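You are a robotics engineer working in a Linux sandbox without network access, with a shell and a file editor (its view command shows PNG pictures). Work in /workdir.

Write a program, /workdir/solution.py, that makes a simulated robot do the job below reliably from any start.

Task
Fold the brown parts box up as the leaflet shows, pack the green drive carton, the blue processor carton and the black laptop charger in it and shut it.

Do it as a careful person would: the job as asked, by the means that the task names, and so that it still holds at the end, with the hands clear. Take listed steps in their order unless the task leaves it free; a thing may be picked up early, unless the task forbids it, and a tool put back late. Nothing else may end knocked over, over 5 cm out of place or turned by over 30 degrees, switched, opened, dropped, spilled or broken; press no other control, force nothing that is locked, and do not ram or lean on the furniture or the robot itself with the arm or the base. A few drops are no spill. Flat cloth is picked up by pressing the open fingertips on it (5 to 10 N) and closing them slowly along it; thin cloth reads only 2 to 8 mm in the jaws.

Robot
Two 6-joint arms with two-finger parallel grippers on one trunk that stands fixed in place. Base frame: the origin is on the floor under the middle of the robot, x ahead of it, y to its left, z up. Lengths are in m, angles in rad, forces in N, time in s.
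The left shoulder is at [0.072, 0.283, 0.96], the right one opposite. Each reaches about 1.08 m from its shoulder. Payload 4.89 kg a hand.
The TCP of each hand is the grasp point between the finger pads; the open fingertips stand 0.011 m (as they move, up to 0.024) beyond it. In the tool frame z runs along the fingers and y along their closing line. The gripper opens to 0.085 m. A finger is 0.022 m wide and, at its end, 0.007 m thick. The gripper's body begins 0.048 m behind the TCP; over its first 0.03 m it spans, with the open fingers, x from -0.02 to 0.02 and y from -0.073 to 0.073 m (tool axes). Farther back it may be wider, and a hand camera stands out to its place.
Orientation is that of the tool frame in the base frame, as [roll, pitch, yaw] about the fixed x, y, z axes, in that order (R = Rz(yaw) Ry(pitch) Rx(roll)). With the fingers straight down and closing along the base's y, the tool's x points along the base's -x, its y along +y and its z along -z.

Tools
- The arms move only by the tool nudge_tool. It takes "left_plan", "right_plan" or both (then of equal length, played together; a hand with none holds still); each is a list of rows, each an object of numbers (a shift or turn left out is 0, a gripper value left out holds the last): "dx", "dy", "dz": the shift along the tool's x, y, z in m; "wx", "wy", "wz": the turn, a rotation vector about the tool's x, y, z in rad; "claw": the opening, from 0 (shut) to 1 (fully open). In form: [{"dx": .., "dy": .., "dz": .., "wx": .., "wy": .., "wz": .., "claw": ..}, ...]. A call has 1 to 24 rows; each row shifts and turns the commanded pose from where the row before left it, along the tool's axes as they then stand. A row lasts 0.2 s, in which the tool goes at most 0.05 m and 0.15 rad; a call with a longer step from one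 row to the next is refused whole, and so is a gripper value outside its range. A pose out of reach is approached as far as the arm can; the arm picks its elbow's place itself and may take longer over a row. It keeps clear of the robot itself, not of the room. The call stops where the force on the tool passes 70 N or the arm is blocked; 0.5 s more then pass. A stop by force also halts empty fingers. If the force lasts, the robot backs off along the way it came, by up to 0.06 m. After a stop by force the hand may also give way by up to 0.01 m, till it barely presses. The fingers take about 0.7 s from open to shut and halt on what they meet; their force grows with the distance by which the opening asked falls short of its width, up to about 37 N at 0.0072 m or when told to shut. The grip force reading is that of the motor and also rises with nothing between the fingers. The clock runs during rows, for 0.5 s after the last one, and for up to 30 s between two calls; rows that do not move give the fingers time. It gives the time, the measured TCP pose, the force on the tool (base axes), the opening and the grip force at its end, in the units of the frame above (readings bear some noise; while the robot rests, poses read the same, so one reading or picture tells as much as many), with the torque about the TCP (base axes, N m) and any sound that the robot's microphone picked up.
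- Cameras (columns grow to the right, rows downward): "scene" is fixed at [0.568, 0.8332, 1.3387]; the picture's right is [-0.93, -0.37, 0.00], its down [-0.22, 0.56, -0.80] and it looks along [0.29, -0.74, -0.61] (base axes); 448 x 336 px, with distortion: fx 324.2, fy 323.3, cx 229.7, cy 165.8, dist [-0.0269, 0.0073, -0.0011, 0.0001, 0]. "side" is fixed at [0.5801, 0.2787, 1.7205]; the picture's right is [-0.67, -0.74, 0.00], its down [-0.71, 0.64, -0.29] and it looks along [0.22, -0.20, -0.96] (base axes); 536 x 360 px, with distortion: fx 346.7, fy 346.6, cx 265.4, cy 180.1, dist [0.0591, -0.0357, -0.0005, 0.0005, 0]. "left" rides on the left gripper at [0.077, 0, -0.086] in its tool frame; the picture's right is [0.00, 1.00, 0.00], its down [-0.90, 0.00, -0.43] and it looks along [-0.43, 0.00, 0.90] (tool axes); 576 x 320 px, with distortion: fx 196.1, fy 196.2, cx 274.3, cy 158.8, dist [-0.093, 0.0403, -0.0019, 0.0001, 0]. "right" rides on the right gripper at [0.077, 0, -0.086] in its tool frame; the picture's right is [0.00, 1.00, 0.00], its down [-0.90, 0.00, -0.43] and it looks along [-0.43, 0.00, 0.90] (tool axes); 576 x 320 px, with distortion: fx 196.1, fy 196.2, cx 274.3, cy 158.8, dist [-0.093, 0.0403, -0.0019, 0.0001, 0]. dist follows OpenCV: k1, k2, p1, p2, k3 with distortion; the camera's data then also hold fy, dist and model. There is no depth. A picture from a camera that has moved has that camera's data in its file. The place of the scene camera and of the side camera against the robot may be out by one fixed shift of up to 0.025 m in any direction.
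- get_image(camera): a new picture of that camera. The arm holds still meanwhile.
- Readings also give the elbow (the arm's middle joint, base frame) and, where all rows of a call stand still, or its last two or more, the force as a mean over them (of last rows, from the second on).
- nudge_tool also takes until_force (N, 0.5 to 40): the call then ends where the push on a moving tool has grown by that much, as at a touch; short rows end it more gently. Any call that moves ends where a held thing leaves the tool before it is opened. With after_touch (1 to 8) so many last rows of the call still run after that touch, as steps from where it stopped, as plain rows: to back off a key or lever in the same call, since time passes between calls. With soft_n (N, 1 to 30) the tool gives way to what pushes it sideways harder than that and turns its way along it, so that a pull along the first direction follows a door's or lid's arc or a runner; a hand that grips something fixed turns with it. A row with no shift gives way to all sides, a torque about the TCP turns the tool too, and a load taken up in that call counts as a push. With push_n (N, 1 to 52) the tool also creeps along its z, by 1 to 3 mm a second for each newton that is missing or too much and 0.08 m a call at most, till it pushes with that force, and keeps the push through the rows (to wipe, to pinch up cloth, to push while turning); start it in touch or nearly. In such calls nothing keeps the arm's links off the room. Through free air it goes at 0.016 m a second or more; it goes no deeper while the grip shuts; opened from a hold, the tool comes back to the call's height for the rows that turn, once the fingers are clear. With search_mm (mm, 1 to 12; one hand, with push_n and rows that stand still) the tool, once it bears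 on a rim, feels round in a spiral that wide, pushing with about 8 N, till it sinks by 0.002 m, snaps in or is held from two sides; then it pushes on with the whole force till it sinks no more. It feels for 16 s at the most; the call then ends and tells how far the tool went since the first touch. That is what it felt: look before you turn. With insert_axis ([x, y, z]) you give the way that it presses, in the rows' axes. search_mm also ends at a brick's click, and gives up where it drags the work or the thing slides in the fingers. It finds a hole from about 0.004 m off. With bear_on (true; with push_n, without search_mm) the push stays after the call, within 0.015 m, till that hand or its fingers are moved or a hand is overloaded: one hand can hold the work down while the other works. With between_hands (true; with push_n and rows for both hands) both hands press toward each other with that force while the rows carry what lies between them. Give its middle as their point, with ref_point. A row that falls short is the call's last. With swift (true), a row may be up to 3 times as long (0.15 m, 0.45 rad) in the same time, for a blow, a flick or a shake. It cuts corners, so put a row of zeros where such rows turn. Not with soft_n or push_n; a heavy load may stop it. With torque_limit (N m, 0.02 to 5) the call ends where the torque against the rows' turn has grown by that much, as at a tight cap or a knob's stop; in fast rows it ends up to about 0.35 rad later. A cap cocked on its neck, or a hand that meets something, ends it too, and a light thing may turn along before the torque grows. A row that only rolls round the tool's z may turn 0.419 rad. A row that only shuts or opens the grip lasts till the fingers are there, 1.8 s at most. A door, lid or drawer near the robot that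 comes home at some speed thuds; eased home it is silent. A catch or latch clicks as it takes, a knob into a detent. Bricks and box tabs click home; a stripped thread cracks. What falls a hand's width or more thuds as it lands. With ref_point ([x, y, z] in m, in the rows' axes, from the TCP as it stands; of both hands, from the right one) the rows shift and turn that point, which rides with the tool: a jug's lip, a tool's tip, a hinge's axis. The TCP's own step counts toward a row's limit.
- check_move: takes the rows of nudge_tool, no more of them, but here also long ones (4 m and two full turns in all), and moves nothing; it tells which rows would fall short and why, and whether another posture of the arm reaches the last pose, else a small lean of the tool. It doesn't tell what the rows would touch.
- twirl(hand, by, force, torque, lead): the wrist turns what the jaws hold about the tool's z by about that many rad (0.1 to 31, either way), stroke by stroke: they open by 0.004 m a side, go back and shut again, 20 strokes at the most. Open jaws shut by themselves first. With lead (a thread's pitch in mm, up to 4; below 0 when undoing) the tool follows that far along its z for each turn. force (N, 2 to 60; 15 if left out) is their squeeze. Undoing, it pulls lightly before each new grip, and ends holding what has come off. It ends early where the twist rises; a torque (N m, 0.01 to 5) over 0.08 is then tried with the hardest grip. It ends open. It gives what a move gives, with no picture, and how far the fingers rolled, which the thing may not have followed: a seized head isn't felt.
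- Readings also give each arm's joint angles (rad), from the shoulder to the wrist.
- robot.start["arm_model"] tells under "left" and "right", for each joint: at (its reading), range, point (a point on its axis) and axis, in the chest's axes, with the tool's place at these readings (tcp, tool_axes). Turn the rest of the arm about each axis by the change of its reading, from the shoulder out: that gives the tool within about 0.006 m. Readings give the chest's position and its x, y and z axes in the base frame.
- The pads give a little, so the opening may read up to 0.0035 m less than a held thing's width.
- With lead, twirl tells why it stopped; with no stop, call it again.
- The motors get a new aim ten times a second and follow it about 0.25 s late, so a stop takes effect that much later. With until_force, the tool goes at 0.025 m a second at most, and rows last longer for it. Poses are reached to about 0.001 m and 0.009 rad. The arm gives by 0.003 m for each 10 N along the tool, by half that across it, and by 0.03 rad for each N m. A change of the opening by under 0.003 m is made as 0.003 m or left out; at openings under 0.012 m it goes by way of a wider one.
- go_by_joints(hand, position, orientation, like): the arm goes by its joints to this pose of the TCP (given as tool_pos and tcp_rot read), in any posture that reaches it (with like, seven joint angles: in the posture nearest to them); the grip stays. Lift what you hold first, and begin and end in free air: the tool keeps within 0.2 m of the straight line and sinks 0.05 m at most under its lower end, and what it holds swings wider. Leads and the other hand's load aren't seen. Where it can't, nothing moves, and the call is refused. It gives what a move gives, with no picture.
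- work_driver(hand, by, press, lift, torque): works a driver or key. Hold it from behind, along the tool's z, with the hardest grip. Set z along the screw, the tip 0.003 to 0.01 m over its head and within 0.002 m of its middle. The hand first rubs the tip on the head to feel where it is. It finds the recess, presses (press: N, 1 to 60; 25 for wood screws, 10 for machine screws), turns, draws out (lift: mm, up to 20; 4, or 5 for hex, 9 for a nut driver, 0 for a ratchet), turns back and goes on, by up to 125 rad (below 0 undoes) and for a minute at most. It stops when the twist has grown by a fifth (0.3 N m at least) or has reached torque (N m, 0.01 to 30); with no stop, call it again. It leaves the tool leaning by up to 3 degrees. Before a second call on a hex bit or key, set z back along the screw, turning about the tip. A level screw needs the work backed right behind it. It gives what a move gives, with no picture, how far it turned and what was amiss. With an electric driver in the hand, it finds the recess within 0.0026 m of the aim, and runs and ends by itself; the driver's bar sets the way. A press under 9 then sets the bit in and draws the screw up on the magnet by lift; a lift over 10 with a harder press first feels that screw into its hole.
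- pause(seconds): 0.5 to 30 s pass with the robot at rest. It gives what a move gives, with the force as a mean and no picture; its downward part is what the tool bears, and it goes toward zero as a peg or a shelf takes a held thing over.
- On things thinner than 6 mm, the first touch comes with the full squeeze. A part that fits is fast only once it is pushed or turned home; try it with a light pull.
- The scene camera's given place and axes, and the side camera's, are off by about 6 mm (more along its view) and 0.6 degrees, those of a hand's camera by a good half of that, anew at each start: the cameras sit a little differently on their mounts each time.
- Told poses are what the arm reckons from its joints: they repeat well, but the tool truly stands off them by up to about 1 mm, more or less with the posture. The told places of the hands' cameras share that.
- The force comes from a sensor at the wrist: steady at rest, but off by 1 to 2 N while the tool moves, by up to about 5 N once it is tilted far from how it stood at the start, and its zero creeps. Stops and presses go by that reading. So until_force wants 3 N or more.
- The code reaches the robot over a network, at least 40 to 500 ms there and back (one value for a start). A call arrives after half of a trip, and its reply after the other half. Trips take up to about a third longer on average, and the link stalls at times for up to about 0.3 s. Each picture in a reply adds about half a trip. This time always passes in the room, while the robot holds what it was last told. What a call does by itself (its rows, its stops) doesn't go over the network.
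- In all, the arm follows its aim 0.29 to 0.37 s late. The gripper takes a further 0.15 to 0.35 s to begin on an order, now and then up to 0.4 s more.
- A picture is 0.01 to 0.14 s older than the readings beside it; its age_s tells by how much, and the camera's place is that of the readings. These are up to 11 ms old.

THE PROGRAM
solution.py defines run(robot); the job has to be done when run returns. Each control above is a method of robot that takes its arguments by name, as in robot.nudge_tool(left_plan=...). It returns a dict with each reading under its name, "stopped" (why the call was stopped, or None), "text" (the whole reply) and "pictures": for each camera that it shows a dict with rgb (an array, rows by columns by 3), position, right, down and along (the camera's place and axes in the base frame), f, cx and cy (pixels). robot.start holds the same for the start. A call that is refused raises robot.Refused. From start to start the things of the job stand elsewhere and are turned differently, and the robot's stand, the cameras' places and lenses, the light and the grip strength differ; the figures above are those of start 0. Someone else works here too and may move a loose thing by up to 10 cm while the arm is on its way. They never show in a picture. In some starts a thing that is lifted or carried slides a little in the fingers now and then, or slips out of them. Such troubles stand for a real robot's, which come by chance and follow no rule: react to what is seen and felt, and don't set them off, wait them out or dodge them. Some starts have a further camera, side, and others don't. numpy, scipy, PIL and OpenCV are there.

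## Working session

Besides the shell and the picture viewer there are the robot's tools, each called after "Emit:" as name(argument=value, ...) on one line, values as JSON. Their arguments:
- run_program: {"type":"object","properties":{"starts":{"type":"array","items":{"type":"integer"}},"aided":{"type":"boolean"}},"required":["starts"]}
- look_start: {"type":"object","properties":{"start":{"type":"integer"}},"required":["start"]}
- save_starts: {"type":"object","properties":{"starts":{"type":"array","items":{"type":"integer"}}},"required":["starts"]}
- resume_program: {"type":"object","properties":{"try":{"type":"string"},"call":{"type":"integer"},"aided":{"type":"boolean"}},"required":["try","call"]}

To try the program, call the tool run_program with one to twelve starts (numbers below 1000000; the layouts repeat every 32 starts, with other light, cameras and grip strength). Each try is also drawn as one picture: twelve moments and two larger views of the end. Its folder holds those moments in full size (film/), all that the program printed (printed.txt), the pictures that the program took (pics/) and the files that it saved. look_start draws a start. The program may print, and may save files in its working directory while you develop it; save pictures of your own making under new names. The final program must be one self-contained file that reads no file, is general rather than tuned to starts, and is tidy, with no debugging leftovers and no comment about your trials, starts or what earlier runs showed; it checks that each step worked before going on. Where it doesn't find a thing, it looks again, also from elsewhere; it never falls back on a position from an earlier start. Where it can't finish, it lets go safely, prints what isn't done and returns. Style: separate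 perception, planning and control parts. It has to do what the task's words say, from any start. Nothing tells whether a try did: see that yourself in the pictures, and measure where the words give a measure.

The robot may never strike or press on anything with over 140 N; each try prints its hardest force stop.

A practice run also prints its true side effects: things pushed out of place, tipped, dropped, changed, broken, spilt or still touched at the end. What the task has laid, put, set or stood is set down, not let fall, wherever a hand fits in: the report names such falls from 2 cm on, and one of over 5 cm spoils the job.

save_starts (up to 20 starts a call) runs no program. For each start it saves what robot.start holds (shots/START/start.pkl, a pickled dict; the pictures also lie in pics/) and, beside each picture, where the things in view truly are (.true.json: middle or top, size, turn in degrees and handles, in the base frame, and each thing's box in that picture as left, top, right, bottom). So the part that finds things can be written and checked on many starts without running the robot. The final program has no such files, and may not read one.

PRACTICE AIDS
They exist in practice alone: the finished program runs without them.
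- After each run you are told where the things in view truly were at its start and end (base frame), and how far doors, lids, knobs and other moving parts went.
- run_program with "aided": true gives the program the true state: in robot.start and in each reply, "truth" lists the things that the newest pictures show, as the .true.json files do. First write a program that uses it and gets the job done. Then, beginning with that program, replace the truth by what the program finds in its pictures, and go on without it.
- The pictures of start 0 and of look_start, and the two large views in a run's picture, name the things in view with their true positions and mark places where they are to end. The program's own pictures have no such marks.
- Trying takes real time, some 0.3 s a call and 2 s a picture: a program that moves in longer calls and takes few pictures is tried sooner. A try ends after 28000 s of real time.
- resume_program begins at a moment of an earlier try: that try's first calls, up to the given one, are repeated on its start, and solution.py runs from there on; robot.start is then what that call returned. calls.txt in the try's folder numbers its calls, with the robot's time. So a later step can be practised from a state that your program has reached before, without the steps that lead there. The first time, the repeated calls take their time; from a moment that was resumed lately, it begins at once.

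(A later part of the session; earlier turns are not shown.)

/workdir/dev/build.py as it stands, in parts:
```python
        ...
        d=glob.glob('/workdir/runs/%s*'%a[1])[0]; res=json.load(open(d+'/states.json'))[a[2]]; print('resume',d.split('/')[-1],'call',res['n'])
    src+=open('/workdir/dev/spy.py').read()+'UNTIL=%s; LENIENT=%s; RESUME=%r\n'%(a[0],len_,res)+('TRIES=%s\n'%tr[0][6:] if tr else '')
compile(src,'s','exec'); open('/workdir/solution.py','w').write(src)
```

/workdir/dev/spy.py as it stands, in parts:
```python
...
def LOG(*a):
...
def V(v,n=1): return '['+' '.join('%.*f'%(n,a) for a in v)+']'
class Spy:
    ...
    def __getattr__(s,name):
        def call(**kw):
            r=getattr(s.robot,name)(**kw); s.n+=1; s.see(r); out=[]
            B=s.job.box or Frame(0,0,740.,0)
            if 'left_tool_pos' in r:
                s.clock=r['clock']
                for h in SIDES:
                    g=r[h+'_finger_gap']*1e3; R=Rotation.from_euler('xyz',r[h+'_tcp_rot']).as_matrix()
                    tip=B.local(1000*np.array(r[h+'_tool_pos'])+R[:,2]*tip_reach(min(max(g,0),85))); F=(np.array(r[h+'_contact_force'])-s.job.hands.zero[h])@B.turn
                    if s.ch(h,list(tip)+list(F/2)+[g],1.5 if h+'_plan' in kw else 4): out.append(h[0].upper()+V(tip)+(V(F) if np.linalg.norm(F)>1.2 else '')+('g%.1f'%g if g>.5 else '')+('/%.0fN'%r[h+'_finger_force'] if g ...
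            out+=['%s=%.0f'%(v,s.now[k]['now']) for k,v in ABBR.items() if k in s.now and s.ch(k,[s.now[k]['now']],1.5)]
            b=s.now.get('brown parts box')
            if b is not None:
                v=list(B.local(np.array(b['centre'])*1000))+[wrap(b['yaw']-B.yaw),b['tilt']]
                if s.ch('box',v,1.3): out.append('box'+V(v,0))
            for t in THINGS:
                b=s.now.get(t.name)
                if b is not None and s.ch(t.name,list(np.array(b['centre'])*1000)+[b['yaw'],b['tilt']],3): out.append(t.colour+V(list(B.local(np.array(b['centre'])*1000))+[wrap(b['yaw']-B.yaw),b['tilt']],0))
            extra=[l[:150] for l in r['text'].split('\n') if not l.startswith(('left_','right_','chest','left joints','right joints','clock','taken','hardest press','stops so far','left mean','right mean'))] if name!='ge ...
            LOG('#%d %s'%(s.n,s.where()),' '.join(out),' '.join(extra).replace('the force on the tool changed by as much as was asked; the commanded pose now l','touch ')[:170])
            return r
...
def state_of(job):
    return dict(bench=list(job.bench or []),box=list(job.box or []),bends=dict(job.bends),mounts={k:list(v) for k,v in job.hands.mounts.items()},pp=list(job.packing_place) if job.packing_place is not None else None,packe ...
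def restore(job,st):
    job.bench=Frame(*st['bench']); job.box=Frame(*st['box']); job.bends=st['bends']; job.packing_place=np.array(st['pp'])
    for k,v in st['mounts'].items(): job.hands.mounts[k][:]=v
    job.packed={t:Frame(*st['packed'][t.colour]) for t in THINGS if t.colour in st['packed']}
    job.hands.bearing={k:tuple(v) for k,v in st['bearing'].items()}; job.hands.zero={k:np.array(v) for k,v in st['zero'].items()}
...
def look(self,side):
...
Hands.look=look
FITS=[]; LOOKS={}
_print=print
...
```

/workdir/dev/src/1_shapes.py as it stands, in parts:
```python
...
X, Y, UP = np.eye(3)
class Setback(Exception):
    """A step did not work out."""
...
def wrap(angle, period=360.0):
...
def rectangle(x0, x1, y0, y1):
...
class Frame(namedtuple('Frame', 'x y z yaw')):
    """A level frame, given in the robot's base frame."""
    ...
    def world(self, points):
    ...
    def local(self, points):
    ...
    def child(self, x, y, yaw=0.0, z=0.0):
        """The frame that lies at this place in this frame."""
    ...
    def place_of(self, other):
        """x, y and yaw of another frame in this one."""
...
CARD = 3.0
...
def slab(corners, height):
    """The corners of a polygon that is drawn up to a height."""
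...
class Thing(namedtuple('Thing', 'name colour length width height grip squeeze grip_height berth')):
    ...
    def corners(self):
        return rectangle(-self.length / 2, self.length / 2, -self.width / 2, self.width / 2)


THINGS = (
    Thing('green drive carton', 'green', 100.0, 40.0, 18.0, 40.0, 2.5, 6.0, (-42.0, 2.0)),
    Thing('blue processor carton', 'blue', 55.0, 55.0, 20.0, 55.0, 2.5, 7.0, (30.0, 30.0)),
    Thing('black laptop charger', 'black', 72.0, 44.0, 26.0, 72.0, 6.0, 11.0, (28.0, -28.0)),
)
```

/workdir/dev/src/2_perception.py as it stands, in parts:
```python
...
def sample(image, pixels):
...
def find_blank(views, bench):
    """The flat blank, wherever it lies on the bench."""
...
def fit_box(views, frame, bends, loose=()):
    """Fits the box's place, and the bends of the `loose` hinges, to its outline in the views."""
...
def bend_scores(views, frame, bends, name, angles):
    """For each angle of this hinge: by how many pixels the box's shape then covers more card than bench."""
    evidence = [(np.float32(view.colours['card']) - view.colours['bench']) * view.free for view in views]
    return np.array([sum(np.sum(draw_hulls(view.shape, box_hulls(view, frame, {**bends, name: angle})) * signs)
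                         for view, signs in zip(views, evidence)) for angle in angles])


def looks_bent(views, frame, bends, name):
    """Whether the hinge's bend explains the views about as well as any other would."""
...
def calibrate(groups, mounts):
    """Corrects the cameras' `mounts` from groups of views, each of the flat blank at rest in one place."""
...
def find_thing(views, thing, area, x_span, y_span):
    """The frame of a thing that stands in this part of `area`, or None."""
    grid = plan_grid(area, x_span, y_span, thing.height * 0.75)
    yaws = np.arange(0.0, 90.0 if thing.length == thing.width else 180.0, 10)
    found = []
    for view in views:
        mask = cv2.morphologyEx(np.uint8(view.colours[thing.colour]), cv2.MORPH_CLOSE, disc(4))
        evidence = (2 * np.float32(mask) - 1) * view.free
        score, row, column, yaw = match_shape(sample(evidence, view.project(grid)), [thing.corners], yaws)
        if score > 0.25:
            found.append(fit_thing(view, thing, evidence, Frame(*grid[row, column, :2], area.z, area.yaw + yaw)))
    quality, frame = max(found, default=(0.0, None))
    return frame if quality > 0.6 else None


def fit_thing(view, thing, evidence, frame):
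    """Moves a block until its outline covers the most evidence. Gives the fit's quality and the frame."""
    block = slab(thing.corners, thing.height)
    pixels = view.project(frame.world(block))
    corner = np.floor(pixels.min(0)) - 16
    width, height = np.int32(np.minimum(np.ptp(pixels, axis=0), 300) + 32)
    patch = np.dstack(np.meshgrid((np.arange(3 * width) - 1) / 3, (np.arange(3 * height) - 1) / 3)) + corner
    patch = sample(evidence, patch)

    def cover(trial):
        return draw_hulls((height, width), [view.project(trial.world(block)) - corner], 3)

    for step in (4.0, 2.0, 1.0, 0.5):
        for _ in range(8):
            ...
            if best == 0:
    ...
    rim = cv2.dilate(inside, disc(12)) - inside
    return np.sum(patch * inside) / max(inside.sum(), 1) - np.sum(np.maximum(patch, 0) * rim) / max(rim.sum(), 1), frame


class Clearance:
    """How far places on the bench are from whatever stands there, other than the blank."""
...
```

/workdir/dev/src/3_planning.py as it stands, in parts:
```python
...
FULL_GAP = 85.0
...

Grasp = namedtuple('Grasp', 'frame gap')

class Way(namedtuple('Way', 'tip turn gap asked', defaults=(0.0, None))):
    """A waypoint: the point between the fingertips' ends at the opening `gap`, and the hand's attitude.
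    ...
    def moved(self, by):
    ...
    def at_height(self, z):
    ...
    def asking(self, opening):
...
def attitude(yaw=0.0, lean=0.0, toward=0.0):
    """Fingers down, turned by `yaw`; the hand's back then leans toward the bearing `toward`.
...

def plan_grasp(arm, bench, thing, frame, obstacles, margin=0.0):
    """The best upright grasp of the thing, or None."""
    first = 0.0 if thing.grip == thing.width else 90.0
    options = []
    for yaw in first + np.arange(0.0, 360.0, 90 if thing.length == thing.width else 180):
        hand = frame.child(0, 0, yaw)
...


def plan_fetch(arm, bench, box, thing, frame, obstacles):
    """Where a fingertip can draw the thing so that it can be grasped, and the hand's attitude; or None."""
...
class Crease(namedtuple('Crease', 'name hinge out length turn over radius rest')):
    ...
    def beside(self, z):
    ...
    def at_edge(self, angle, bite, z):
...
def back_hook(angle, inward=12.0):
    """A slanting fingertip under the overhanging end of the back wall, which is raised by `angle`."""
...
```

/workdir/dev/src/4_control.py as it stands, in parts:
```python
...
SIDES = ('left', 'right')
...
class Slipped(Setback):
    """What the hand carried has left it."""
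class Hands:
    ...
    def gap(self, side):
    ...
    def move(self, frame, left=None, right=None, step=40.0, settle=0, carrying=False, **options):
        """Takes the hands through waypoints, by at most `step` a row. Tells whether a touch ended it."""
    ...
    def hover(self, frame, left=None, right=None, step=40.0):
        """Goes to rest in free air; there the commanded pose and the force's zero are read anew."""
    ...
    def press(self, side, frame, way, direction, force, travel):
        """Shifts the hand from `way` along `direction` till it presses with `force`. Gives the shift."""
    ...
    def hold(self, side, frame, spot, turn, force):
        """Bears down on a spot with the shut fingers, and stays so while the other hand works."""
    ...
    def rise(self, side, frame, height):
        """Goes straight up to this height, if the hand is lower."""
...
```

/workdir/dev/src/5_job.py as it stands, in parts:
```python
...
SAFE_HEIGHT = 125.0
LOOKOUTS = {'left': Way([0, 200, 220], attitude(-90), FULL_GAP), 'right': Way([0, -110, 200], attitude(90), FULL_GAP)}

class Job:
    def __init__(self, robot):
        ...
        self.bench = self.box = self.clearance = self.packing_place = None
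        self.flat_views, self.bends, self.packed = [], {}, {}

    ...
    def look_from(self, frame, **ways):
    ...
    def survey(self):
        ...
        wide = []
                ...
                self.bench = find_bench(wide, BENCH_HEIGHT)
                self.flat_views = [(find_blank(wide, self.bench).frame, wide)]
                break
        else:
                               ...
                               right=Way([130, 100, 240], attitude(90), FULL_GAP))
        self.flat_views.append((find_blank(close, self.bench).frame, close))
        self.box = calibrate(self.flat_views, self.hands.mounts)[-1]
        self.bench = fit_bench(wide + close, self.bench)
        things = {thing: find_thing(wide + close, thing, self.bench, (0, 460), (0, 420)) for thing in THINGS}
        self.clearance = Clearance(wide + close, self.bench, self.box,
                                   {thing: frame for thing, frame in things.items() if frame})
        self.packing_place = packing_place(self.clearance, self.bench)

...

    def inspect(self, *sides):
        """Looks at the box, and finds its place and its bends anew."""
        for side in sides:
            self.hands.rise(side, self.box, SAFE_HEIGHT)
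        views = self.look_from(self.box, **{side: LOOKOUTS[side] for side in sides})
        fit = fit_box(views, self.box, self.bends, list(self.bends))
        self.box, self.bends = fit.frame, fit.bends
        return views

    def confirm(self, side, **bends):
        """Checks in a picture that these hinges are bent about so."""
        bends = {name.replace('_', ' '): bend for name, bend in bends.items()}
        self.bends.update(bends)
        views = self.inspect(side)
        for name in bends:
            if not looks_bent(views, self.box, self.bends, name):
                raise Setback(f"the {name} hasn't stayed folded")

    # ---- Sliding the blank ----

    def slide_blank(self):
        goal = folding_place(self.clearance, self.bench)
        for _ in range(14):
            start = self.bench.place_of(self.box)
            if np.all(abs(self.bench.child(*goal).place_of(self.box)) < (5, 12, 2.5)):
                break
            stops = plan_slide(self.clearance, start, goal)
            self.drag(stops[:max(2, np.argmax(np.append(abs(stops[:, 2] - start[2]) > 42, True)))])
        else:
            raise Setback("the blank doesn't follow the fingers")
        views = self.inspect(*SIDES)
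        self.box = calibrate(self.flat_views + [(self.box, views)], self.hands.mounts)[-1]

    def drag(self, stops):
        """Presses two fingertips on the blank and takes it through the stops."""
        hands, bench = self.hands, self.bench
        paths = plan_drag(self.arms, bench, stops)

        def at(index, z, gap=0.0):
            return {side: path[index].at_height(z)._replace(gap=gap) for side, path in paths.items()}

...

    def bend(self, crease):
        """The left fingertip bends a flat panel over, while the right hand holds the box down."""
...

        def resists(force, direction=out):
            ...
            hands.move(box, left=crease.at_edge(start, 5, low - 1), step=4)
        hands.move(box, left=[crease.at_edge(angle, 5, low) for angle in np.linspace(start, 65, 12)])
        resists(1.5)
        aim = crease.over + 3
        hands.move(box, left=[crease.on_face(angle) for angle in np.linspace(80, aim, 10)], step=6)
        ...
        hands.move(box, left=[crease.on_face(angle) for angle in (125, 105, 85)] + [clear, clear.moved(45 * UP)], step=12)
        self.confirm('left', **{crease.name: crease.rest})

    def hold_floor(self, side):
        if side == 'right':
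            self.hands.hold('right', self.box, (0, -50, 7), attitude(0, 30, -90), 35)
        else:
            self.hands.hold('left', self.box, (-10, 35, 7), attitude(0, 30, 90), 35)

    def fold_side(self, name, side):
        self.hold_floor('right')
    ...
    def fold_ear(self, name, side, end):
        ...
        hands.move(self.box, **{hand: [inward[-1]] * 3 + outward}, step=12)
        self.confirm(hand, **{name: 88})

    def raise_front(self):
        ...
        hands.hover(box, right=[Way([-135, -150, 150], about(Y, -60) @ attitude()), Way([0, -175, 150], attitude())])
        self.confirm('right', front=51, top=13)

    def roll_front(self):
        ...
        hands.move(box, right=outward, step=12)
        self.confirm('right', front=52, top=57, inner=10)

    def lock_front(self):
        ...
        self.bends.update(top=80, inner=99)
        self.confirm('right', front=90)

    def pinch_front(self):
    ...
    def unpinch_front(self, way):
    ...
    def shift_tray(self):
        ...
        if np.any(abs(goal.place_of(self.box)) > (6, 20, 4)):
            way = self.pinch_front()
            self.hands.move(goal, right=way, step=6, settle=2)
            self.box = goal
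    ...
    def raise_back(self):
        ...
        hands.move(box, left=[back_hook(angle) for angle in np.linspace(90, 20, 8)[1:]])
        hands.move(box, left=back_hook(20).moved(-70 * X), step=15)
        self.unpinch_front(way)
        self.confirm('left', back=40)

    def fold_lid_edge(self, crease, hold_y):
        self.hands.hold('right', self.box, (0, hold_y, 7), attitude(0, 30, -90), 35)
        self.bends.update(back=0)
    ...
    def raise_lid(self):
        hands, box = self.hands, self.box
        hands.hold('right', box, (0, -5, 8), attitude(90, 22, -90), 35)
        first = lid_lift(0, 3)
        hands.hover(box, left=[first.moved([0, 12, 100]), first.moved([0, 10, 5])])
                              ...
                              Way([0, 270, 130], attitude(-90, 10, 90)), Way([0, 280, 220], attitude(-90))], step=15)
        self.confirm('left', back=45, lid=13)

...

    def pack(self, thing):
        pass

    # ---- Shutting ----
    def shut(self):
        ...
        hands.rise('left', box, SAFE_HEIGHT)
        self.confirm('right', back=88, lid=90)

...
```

```bash
cd /workdir && python3 - <<'E'
p='dev/src/5_job.py'; s=open(p).read()
def rep(a,b,n=1):
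    global s
    assert a in s,a
    s=s.replace(a,b,n)
rep("self.flat_views, self.bends, self.packed = [], {}, {}","self.bends, self.things = {}, {}")
rep("""                self.flat_views = [(find_blank(wide, self.bench).frame, wide)]
""","""                self.box = find_blank(wide, self.bench).frame
""")
rep("""        self.flat_views.append((find_blank(close, self.bench).frame, close))
        self.box = calibrate(self.flat_views, self.hands.mounts)[-1]
""","""        self.box = calibrate([(self.box, wide), (find_blank(close, self.bench).frame, close)], self.hands.mounts)[-1]
""")
rep("""        things = {thing: find_thing(wide + close, thing, self.bench, (0, 460), (0, 420)) for thing in THINGS}
        self.clearance = Clearance(wide + close, self.bench, self.box,
                                   {thing: frame for thing, frame in things.items() if frame})
""","""        self.spot_things(wide + close)
        self.clearance = Clearance(wide + close, self.bench, self.box, self.things)
""")
rep("""        views = self.inspect(*SIDES)
        self.box = calibrate(self.flat_views + [(self.box, views)], self.hands.mounts)[-1]
""","""        self.inspect(*SIDES)
""")
a=s.index("    def inspect("); b=s.index("    # ---- Sliding")
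s=s[:a]+'''    def inspect(self, *sides):
        """Looks at the box and finds its place anew. Gives the views and the bends seen."""
        for side in sides:
            self.hands.rise(side, self.box, SAFE_HEIGHT)
        views = self.look_from(self.box, **{side: LOOKOUTS[side] for side in sides})
        fit = fit_box(views, self.box, self.bends, [name for name in self.bends if name in SPRINGY])
        self.box = fit.frame
        return views, fit.bends

    def confirm(self, side, bends, slack=20):
        """Checks in a picture that these hinges are bent about so."""
        before, self.bends = self.bends, {**self.bends, **bends}
        views, seen = self.inspect(side)
        for name, bend in bends.items():
            if abs(seen[name] - bend) > slack or not looks_bent(views, self.box, seen, name):
                self.bends = before
                raise Setback(f"the {name} hasn't stayed folded")

    def spot_things(self, views):
        """Notes the things that these views show, and gives them."""
        seen = {thing: find_thing(views, thing, self.bench, (0, 460), (0, 700)) for thing in THINGS}
        seen = {thing: frame for thing, frame in seen.items() if frame}
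        self.things.update(seen)
        return seen

    def locate(self, thing):
        for x, y, yaw in ((130, 110, 90), (90, 150, 0), (130, 260, 90), (150, 190, 45)):
            self.hands.rise('right', self.bench, 200)
            if thing in self.spot_things(self.look_from(self.bench, right=Way([x, y, 240], attitude(yaw), FULL_GAP))):
                return self.things[thing]
        raise Setback(f"the {thing.name} isn't in view")

    def still_there(self, thing, frame, way):
        """Looks at the thing from a waypoint over it, and corrects its place. Tells whether that was near."""
        last = self.things[thing]
        for aside in (0, -55):
            views = self.look_from(frame, right=way.moved(aside * way.turn[:, 0] + abs(aside) / 2 * UP))
            seen = find_thing(views, thing, last, (-140, 140), (-140, 140))
            if seen:
                self.things[thing] = seen
                x, y, yaw = last.place_of(seen)
                return np.hypot(x, y) < 8 and abs(wrap(yaw, thing.period)) < 10
        self.locate(thing)
        return False

'''+s[b:]
rep("LOOKOUTS = {","SPRINGY = ('near side', 'far side', 'front', 'back', 'lid', 'near wing', 'far wing', 'flap')\nLOOKOUTS = {")
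a=s.index("    def bend("); b=s.index("        hands.move(box, left=[crease.at_edge(angle, 5, low) for angle in np.linspace(start")
s=s[:a]+'''    def bite(self, crease, z, force):
        """Sets the left fingertip against a flat panel's edge. Gives the crease as felt and the depth of the bite."""
        hands, box = self.hands, self.box
        first = crease.at_edge(0, 5, z)
        hands.move(box, left=[crease.beside(z + 1.5), crease.at_edge(0, 0, z + 1), first], step=3)
        depth = 5 + hands.press('left', box, first, -crease.out, force, 9)
        if hands.force('left', box) @ crease.out < 0.6 * force:
            raise Setback(f"the fingertip doesn't find the edge of the {crease.name}")
        felt = (hands.way('left', box).tip - crease.at_edge(0, 0, z).tip) @ crease.out
        return crease._replace(hinge=crease.hinge + felt * crease.out), depth + felt

    def prise(self, crease):
        """On the bench there is no getting under an edge, so friction lifts the panel till it keeps a set."""
        hands, box = self.hands, self.box
        for force in (16, 18, 21):
            felt, depth = self.bite(crease, -2.5, force)
            hands.move(box, left=[felt.at_edge(angle, depth + angle / 25, -2.5 * max(1 - angle / 20, 0))
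                                  for angle in np.linspace(0, 38, 7)[1:]])
            lifted = hands.force('left', box) @ crease.out > 4
            hands.move(box, left=[felt.beside(25).moved(3 * crease.out), felt.beside(1.5)])
            if lifted:
                return felt
        raise Setback(f'the {crease.name} slips off the fingertip')

    def bend(self, crease):
        """The left fingertip bends a flat panel over, while the right hand holds the box down."""
        hands, box, out = self.hands, self.box, crease.out
        overhangs = out[0] < 0
        hands.rise('left', box, 100)
        hands.hover(box, left=[crease.beside(100), crease.beside(-10 if overhangs else 5)])
        if overhangs:
            start, low = 0, -10
            crease = self.bite(crease, low - 1, 12)[0]
        else:
            start, low = 12, 1 - crease.length * np.sin(np.radians(12))
            crease = self.prise(crease)
            hands.move(box, left=crease.at_edge(start, 5, low - 1), step=4)
'''+s[b:]
rep("""        resists(1.5)
""","""        if hands.force('left', box) @ out < 1.5:
            raise Setback(f'the {crease.name} slipped off the fingertip')
""")
rep("self.confirm('left', **{crease.name: crease.rest})","self.confirm('left', {crease.name: crease.rest})")
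rep("self.confirm(hand, **{name: 88})","self.confirm(hand, {name: 88})")
rep("self.confirm('right', front=51, top=13)","self.confirm('right', {'front': 51, 'top': 13})")
rep("self.confirm('right', front=52, top=57, inner=10)","self.confirm('right', {'front': 52, 'top': 57, 'inner': 10})")
rep("self.confirm('right', front=90)","self.confirm('right', {'front': 90})")
rep("self.confirm('left', back=40)","self.confirm('left', {'back': 40})")
rep("self.confirm('left', back=45, lid=13)","self.confirm('left', {'back': 45, 'lid': 13})")
rep("self.confirm('right', back=88, lid=90)","self.confirm('right', {'back': 88, 'lid': 90})")
rep("attitude(0, 30, -90), 35)\n        else:","attitude(0, 30, -90), 45)\n        else:")
rep("(0, hold_y, 7), attitude(0, 30, -90), 35)","(0, hold_y, 7), attitude(0, 30, -90), 45)")
rep("""        way = self.pinch_front()
        outside = back_hook""","""        self.hold_tray()
        outside = back_hook""")
rep("""        hands.move(box, left=back_hook(20).moved(-70 * X), step=15)
        self.unpinch_front(way)
""","""        hands.move(box, left=back_hook(20).moved(-70 * X), step=15)
""")
rep("""        hands.hold('right', box, (0, -5, 8), attitude(90, 22, -90), 35)
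""","""        self.hold_tray()
""")
rep("""    def fold_side(""","""    def hold_tray(self):
        self.hands.hold('right', self.box, (0, -5, 8), attitude(90, 22, -90), 35)

    def fold_side(""")
rep('''    def pack(self, thing):
        pass
''','''    def obstacles(self, thing):
        return ([(frame, other.corners) for other, frame in self.things.items() if other is not thing]
                + [(self.box, corners) for corners in TRAY_OBSTACLES])

    def pack(self, thing):
        self.hands.hover(self.box, left=Way([0, 340, 220], attitude(-90)))
        self.locate(thing)
        for _ in range(8):
            if lies_inside(thing, self.box, self.things[thing]):
                return
            grasp = plan_grasp(self.arms['right'], self.bench, thing, self.things[thing], self.obstacles(thing))
            if grasp is None:
                self.fetch(thing)
            elif self.still_there(thing, grasp.frame, Way(np.array([0, 0, 85]), attitude(), grasp.gap)):
                self.pick_up(thing, grasp)
                self.set_down(thing)
        raise Setback(f'the {thing.name} cannot be had')

    def fetch(self, thing):
        """Draws the thing to where it can be grasped, with a fingertip on its top."""
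        hands, bench = self.hands, self.bench
        plan = plan_fetch(self.arms['right'], bench, self.box, thing, self.things[thing], self.obstacles(thing))
        if plan is None:
            raise Setback(f'the {thing.name} is hemmed in')
        goal, turn = plan

        def over(frame, z):
            return Way(np.append(bench.local(frame.origin)[:2], thing.height + z), turn)

        hands.move(bench, right=Way(np.array([140, 150, 170]), turn))
        if not self.still_there(thing, bench, over(self.things[thing], 70)):
            return
        hands.hover(bench, right=[over(self.things[thing], z) for z in (70, 30)])
        touched = hands.move(bench, right=over(self.things[thing], -8), step=5, until_force=3)
        way = hands.way('right', bench)
        if touched and way.tip[2] < thing.height + 14:
            way = way.moved(hands.press('right', bench, way, -UP, 7, 6) * -UP)
            hands.move(bench, right=over(goal, 0).at_height(way.tip[2]), step=8)
        hands.rise('right', bench, 100)
        hands.move(bench, right=Way(np.array([140, 150, 170]), turn))
        self.locate(thing)

    def pick_up(self, thing, grasp):
        hands, frame = self.hands, self.things[thing]
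        frame = frame.child(0, 0, round(frame.place_of(grasp.frame)[2] / 90) * 90)
        way = Way(thing.grip_height * UP, attitude(), thing.grip, grasp.gap)
        hands.hover(frame, right=[way.at_height(85), way.at_height(65)])
        if hands.move(frame, right=way, step=5, until_force=4):
            raise Setback(f'the fingers met something beside the {thing.name}')
        way = way.asking(thing.grip - thing.squeeze)
        hands.move(frame, right=way, settle=4)
        if hands.gap('right') > thing.grip + 2.5 or hands.gap('right') < thing.grip - thing.squeeze + 0.6:
            raise Setback(f"the {thing.name} isn't square between the fingers")
        hands.move(frame, right=way.moved(CARRY_HEIGHT * UP), step=20, carrying=True)

    def set_down(self, thing):
        hands = self.hands
        x, y = thing.berth
        way = Way(np.array([x, y, thing.grip_height + CARD]), attitude(90), thing.grip, thing.grip - thing.squeeze)
        above = way.moved((CARRY_HEIGHT - CARD) * UP)
        hands.move(self.box, right=[above._replace(tip=np.array([max(x, 20), -60, above.tip[2]])), above],
                   step=30, carrying=True, settle=2)
        hand = self.box.child(x, y, 90, CARRY_HEIGHT)
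        held = find_thing([hands.look('right')], thing, hand, (-70, 70), (-70, 70))
        if held is None or abs(hand.place_of(held)[1]) > 8:
            raise Slipped(f'the {thing.name} has left the fingers')
        way = way.moved(-hand.place_of(held)[0] * Y)
        hands.hover(self.box, right=way.at_height(above.tip[2] - 4))
        hands.move(self.box, right=way.at_height(CARD), step=5, until_force=3, carrying=True)
        way = way.at_height(hands.way('right', self.box).tip[2])
        if way.tip[2] > thing.grip_height + CARD + 9:
            raise Setback(f"the {thing.name} doesn't go down to the floor")
        hands.move(self.box, right=way.asking(thing.grip + 7), settle=3)
        hands.move(self.box, right=way.at_height(95).asking(thing.grip + 7), step=15)
        self.things[thing] = self.box.child(x, y, thing.packed_yaw, CARD)
        self.still_there(thing, self.box, Way(np.array([x, y, 110]), attitude(90), FULL_GAP))
''')
open(p,'w').write(s)

p='dev/src/1_shapes.py'; s=open(p).read()
rep('''        return rectangle(-self.length / 2, self.length / 2, -self.width / 2, self.width / 2)
''','''        return rectangle(-self.length / 2, self.length / 2, -self.width / 2, self.width / 2)

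    @property
    def period(self):
        """The least turn that leaves its shape as it was."""
        return 90.0 if self.length == self.width else 180.0

    @property
    def packed_yaw(self):
        return 90.0 if self.grip == self.width else 0.0
''')
open(p,'w').write(s)
p='dev/src/2_perception.py'; s=open(p).read()
rep("np.arange(0.0, 90.0 if thing.length == thing.width else 180.0, 10)","np.arange(0.0, thing.period, 10)")
rep('''covers more card than bench."""
    evidence = [(np.float32(view.colours['card']) - view.colours['bench']) * view.free for view in views]''','''covers more card than anything else."""
    evidence = [(2 * np.float32(view.colours['card']) - 1) * view.free for view in views]''')
rep('''    patch = sample(evidence, patch)
''','''    patch, free = sample(evidence, patch), sample(view.free, patch)
''')
rep('''    return np.sum(patch * inside) / max(inside.sum(), 1) - np.sum(np.maximum(patch, 0) * rim) / max(rim.sum(), 1), frame
''','''    filled = np.sum(patch * inside) / max(np.sum(free * inside), 0.7 * inside.sum(), 1)
    return filled - np.sum(np.maximum(patch, 0) * rim) / max(rim.sum(), 1), frame
''')
open(p,'w').write(s)
p='dev/src/3_planning.py'; s=open(p).read()
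rep("""    first = 0.0 if thing.grip == thing.width else 90.0
    options = []
    for yaw in first + np.arange(0.0, 360.0, 90 if thing.length == thing.width else 180):""","""    options = []
    for yaw in 90 - thing.packed_yaw + np.arange(0.0, 360.0, thing.period):""")
rep("Grasp = namedtuple","""CARRY_HEIGHT = 66.0         # of a carried thing's underside, which clears the walls
# What the fingers keep off in the box's frame: the tray, widened for their knuckles, and the open lid.
TRAY_OBSTACLES = (rectangle(-108, 108, -94, 90), rectangle(-150, 150, 50, 240))

Grasp = namedtuple""")
rep("its aim\n\nCARRY","its aim\nCARRY")
rep("def plan_grasp(",'''def lies_inside(thing, box, frame):
    """Whether the thing is in the tray, clear of where the lid's wings and flap go."""
    x, y, _ = box.local(frame.world(slab(thing.corners, 0))).T
    return abs(x).max() < 83 and y.min() > -60 and y.max() < 74


def plan_grasp(''')
open(p,'w').write(s)
p='dev/spy.py'; s=open(p).read()
rep("packed={t.colour:list(f) for t,f in job.packed.items()}","packed={t.colour:list(f) for t,f in job.things.items()}")
rep("job.packed={t:Frame","job.things={t:Frame")
rep("job.bends=st['bends'];","job.bends=st['bends']; job.bends.update({k:v for k,v in {'top':80,'inner':99}.items() if st['k']>10}); job.bends.update({k:88 for k in job.bends if 'ear' in k});")
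rep("FITS=[];","""_find=find_thing; _fitt=fit_thing; QS=[]
def fit_thing(*a):
    r=_fitt(*a); QS.append(r[0]); return r
def find_thing(views,thing,area,xs,ys):
    QS.clear(); t=time.process_time(); f=_find(views,thing,area,xs,ys); b=SPY.T.get(thing.name); e=''
    if f and b: e=f.place_of(Frame(b['centre'][0]*1e3,b['centre'][1]*1e3,740,b['yaw'])); e[2]=wrap(e[2],thing.period); e=V(e)
    LOG('   find',thing.colour,'q',V(QS,2),e if f else 'NONE'); return f
find_thing=find_thing
FITS=[];""")
rep("            LOG('#%d %s'","            if out or (extra and name!='get_image') or name=='pause': LOG('#%d %s'")
rep("[:170])","[:90])")
open(p,'w').write(s)
E
python3 dev/build.py 21 028_start9 12 lenient tries=2
```

```text
resume 028_start9 call 146
```

Emit:
resume_program(try="028_start9", call=146, aided=true)

```text
start 9: the program ran to its end; ended at 551 s after 68 calls; force stops 0; side effects: none; picture: runs/029_start9/film.png
truly, at the start (base frame, m): brown parts box middle [0.754, 0.135, 0.741], turned 5.0 degrees; green drive carton middle [0.766, -0.129, 0.749], turned -117.0 degrees; brown parts box inside top [0.754, 0.137, 0.743], turned 5.0 degrees; blue processor carton middle [0.646, -0.146, 0.75], turned -104.0 degrees; black laptop charger middle [0.919, -0.127, 0.753], turned 103.0 degrees; brown parts box lid middle [0.739, 0.334, 0.741], turned to 0.0 degrees (shut 90.0, open 0.0); brown parts box lid flap middle [0.731, 0.426, 0.741], turned to 0.0 degrees (shut 90.0, open 0.0); brown parts box left lid wing middle [0.632, 0.329, 0.741], turned to 0.0 degrees (shut 90.0, open 0.0); large fan rotor middle [0.91, -0.38, 0.961], turned to 0.0 degrees (shut 0.0, open 360.0); large case fan middle [0.91, -0.38, 0.96], turned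 -90.0 degrees; brown parts box back wall middle [0.746, 0.237, 0.741], turned to -0.0 degrees (shut 90.0, open 0.0); brown parts box right lid wing middle [0.844, 0.346, 0.741], turned to 0.0 degrees (shut 90.0, open 0.0); brown parts box left back ear middle [0.63, 0.228, 0.741], turned to 0.0 degrees (shut 90.0, open 0.0); dirty fan middle [0.66, 0.56, 0.752], turned -90.0 degrees; brown parts box right back ear middle [0.863, 0.246, 0.741], turned to 0.0 degrees (shut 90.0, open 0.0); small fan rotor middle [0.91, -0.52, 0.961], turned to 0.0 degrees (shut 0.0, open 360.0)
truly, at the end (base frame, m): brown parts box middle [0.637, 0.109, 0.741], turned -1.0 degrees; green drive carton middle [0.766, -0.129, 0.749], turned -117.0 degrees; brown parts box inside top [0.637, 0.11, 0.743], turned -1.0 degrees; blue processor carton middle [0.646, -0.146, 0.75], turned -104.0 degrees; black laptop charger middle [0.919, -0.127, 0.753], turned 103.0 degrees; brown parts box lid flap middle [0.641, 0.333, 0.862], turned to 101.9 degrees (shut 90.0, open 0.0); brown parts box lid middle [0.64, 0.288, 0.809], turned to -3.2 degrees (shut 90.0, open 0.0); brown parts box left lid wing middle [0.553, 0.282, 0.827], turned to 88.1 degrees (shut 90.0, open 0.0); brown parts box right lid wing middle [0.728, 0.278, 0.827], turned to 86.4 degrees (shut 90.0, open 0.0); brown parts box back wall middle [0.639, 0.206, 0.756], turned to 35.2 degrees (shut 90.0, open 0.0); brown parts box right back ear middle [0.701, 0.18, 0.767], turned to 90.7 degrees (shut 90.0, open 0.0); brown parts box left back ear middle [0.575, 0.18, 0.767], turned to 96.3 degrees (shut 90.0, open 0.0); dirty fan middle [0.66, 0.56, 0.752], turned -90.0 degrees; brown parts box left side middle [0.545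, 0.11, 0.767], turned to 89.9 degrees (shut 90.0, open 0.0); brown parts box right side middle [0.728, 0.107, 0.767], turned to 90.1 degrees (shut 90.0, open 0.0); ribbed parts rest middle [0.825, 0.55, 0.746], turned -90.0 degrees
truly, parts that move: brown parts box lid turns from 90 (shut) to 0 (open) degrees: 0 at the start, -4.2 to 0.1 on the way, -3.2 at the end; brown parts box lid flap turns from 90 (shut) to 0 (open) degrees: 0 at the start, 0 to 169.4 on the way, 101.9 at the end; brown parts box left lid wing turns from 90 (shut) to 0 (open) degrees: 0 at the start, -10.5 to 147.5 on the way, 88.1 at the end; large fan rotor turns from 0 (shut) to 360 (open) degrees: 0 at the start, 0 to 0 on the way, 0 at the end; brown parts box back wall turns from 90 (shut) to 0 (open) degrees: -0 at the start, -0.1 to 88 on the way, 35.2 at the end; brown parts box right lid wing turns from 90 (shut) to 0 (open) degrees: 0 at the start, 0 to 144.8 on the way, 86.4 at the end; brown parts box left back ear turns from 90 (shut) to 0 (open) degrees: 0 at the start, -34.2 to 165.7 on the way, 96.3 at the end; brown parts box right back ear turns from 90 (shut) to 0 (open) degrees: 0 at the start, -39.6 to 167.7 on the way, 90.7 at the end
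Trying again, as the flap hasn't stayed folded.
STOPPED at 15 fold the lid's flap : the fingertip doesn't find the edge of the flap
```

```bash
cd /workdir && dev/last | cut -c1-150; python3 dev/show.py 029 0.75 3 2
```

```text
runs/029_start9
== 12 raise the back wall (t=0) bench [580.2 -219.4 740.1 -0.1] box [639.1 110.9 740.1 -0.0]
#147 hold_tray:227 L[-0.2 200.1 220.3]g85.2 R[-0.3 -4.7 22.5] Ls=90 Rs=90 Lfe=90 Rfe=90 Lbe=97 Rbe=92 fw=90 wt=80 iw=99 bw=-0 lid=0 box[-1 -1 2 0 0] g
#148 hold_tray:227 R[-0.3 -4.8 8.0] 
#149 hold_tray:227 R[-0.4 -4.7 6.6][0.0 -1.7 34.1] 
#150 raise_back:333 L[-114.6 110.2 -23.0][4.3 1.4 -0.2] Lw=0 
#151 raise_back:334 L[-81.7 110.6 -23.7][-6.7 1.0 -0.1] bw=3 
#152 raise_back:335 L[-80.9 110.6 -7.3][-4.0 1.9 -12.5] bw=30 Lw=-3 box[1 0 2 -1 0] 
#153 raise_back:336 L[-80.7 102.2 15.1][-2.8 4.4 -5.2] bw=73 Lw=-1 
#154 raise_back:337 L[-81.5 90.4 29.6][-6.8 10.3 -14.8] bw=88 Lw=-10 box[-0 -2 5 -1 3] 
#155 raise_back:338  
#156 raise_back:339 L[-79.9 111.4 -8.0] bw=38 Lw=-1 box[1 -2 1 -1 0] 
#157 raise_back:340 L[-149.6 111.3 -7.9] 
#158 inspect:85 L[-148.8 110.4 125.0] 
#159 look_from:51 L[-0.5 200.4 220.5][-4.3 -2.0 0.5]g85.2 flap=0 
   fit moved [1.6 -2.7 -1.3] true [-0.7 0.8 0.3] sup 0.77/302 ns=92 fs=90 fbe=88 nbe=88 ffe=88 nfe=88 front=91 top=80 inner=99 back=34 0.2s
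   looks back 34 OK [-6813 -6804 -2411 -8106 -18112 -21192 -20952 -20808 -20720 -20605 -20238 -19301 -17593]
== 13 fold the lid's near wing (t=393) bench [580.2 -219.4 740.1 -0.1] box [640.7 108.2 740.1 -1.3]
#161 fold_lid_edge:344 L[-6.4 203.1 220.1]g85.2 R[-4.1 -2.5 95.2] box[-1 1 1 0 0] 
#162 fold_lid_edge:344 R[0.5 160.0 21.3][0.1 0.7 1.2] bw=33 lid=-4 Rw=0 box[-1 11 39 0 29] 
#163 fold_lid_edge:344 R[0.1 160.1 7.6] 
#164 fold_lid_edge:344 R[0.4 160.0 3.5][-2.0 -7.8 44.7] lid=0 box[-1 14 43 0 33] 
#165 bend:196 L[-146.1 229.6 -9.7] 
#166 bite:171 L[-142.3 231.2 -13.3][-20.3 2.1 0.5] Lw=-6 
#167 bite:172 L[-142.3 231.2 -12.8][-11.4 1.7 0.3] 
#168 bend:204 L[-116.5 230.7 23.4][-4.9 1.0 1.7] Lw=68 
#169 bend:208 L[-73.4 230.3 19.7][-3.1 -0.6 2.3] Lw=147 
#170 bend:215  
#171 bend:217 L[-126.2 229.7 78.9] Lw=88 
#172 inspect:85 L[-126.3 230.0 124.5] 
#173 look_from:51 L[0.4 200.1 221.2]g84.8 
   fit moved [-0.8 2.3 -0.1] true [-0.3 11.5 0.4] sup 0.67/358 ns=72 fs=74 fbe=88 nbe=88 ffe=88 nfe=88 front=114 top=80 inner=99 back=-0 nw=90 0.3s
   looks near wing 90 OK [-959 -1077 -1101 -1001 -755 -396 -5 10 56 61 75 87 98]
== 14 fold the lid's far wing (t=440) bench [580.2 -219.4 740.1 -0.1] box [640.0 110.5 740.1 -1.4]
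#175 bend:196 L[145.5 229.7 4.9] box[-0 11 43 0 33] 
#176 bite:171 L[139.7 230.0 -0.2][11.1 1.2 2.7] 
#177 bite:172 L[139.6 230.0 -0.1][17.4 -0.4 3.2] 
#178 prise:183 L[131.2 230.6 25.0][16.7 1.5 6.1] Rw=36 
#179 prise:186 L[145.9 230.2 1.5] Rw=13 
#180 bend:203 L[137.6 230.0 0.8][11.9 -0.1 1.6] 
#181 bend:204 L[115.5 229.9 27.5][5.1 -0.6 1.7] Rw=65 
#182 bend:208 L[70.7 229.6 21.2][2.0 0.3 3.1] Rw=144 
#183 bend:215  
#184 bend:217 L[124.0 230.2 79.3] Rw=86 
#185 inspect:85 L[123.8 229.6 124.6] 
#186 look_from:51 L[0.0 200.4 220.2]g85.2 
   fit moved [0.6 0.8 0.5] true [-0.8 11.7 -0.0] sup 0.68/349 ns=68 fs=72 fbe=88 nbe=88 ffe=88 nfe=88 front=112 top=80 inner=99 back=-0 nw=90 fw=86 0.
   looks far wing 86 OK [-931 -1050 -1065 -955 -718 -353 110 -340 -360 -367 -377 -390 -405]
== 15 fold the lid's flap (t=482) bench [580.2 -219.4 740.1 -0.1] box [640.6 111.3 740.1 -1.0]
#188 fold_lid_edge:344 R[-0.8 160.0 86.4][0.0 -0.2 -1.2] bw=35 lid=-3 box[-3 -2 1 -0 0] 
#189 fold_lid_edge:344 R[0.0 185.5 21.3] bw=33 box[-3 9 39 -0 30] 
#190 fold_lid_edge:344 R[0.1 184.2 7.4] 
#191 fold_lid_edge:344 R[0.2 184.4 3.5][-0.3 -5.6 44.3] lid=0 box[-3 11 43 -0 33] 
#192 bend:196 L[0.0 330.4 6.2] 
#193 bite:171 L[0.4 323.1 -0.0][-0.5 12.0 6.7] 
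#194 bite:172 L[0.4 323.0 0.1][-1.9 17.2 6.7] 
#195 prise:183 L[0.2 315.5 24.3][-3.1 20.1 7.8] flap=35 
#196 prise:186 L[-0.2 328.7 1.0] flap=12 
#197 bend:203 L[0.6 321.9 0.1][0.7 13.1 1.4] 
#198 bend:204 L[0.7 297.8 26.0][0.9 3.6 0.1] flap=68 
#199 bend:208 L[0.7 248.2 8.8][-0.0 1.2 2.2] flap=169 
#200 bend:215  
#201 bend:217 L[0.2 307.0 78.3] flap=102 
#202 inspect:85 L[0.4 307.0 125.6] 
#203 look_from:51 L[0.2 201.2 219.6]g85.2 
   fit moved [-1.4 -1.1 0.0] true [-1.4 11.8 -0.0] sup 0.66/393 ns=66 fs=78 fbe=88 nbe=88 ffe=88 nfe=88 front=93 top=80 inner=99 back=-0 nw=90 fw=87 f
!! Trying again, as the flap hasn't stayed folded.
#205 let_go:46 R[-0.2 189.0 113.8] bw=35 lid=-3 box[-1 -1 1 -0 0] 
#206 fold_lid_edge:344 R[0.1 185.0 21.6] bw=32 box[-1 9 39 -0 30] 
#207 fold_lid_edge:344 R[-0.3 184.7 7.4] 
#208 fold_lid_edge:344 R[-0.2 184.6 3.2][-0.0 -5.5 44.1] lid=0 box[-1 12 43 -0 33] 
#209 bend:196 L[0.6 329.5 5.0] 
#210 bite:171 L[0.5 319.8 -0.1][0.4 3.8 4.5] 
#211 bite:172 L[1.1 314.7 -0.1][-0.3 3.6 4.3] 
#212 bite:172 L[0.8 310.7 -0.2][-0.1 3.9 4.5] 
!! STOPPED at 15 fold the lid's flap : the fingertip doesn't find the edge of the flap
#213 let_go:46 L[0.5 309.3 122.6] 
#214 let_go:46 R[-2.8 187.5 114.0] bw=35 lid=-3 box[-2 -1 1 -0 0] 
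Trying again, as the flap hasn't stayed folded.
STOPPED at 15 fold the lid's flap : the fingertip doesn't find the edge of the flap
```

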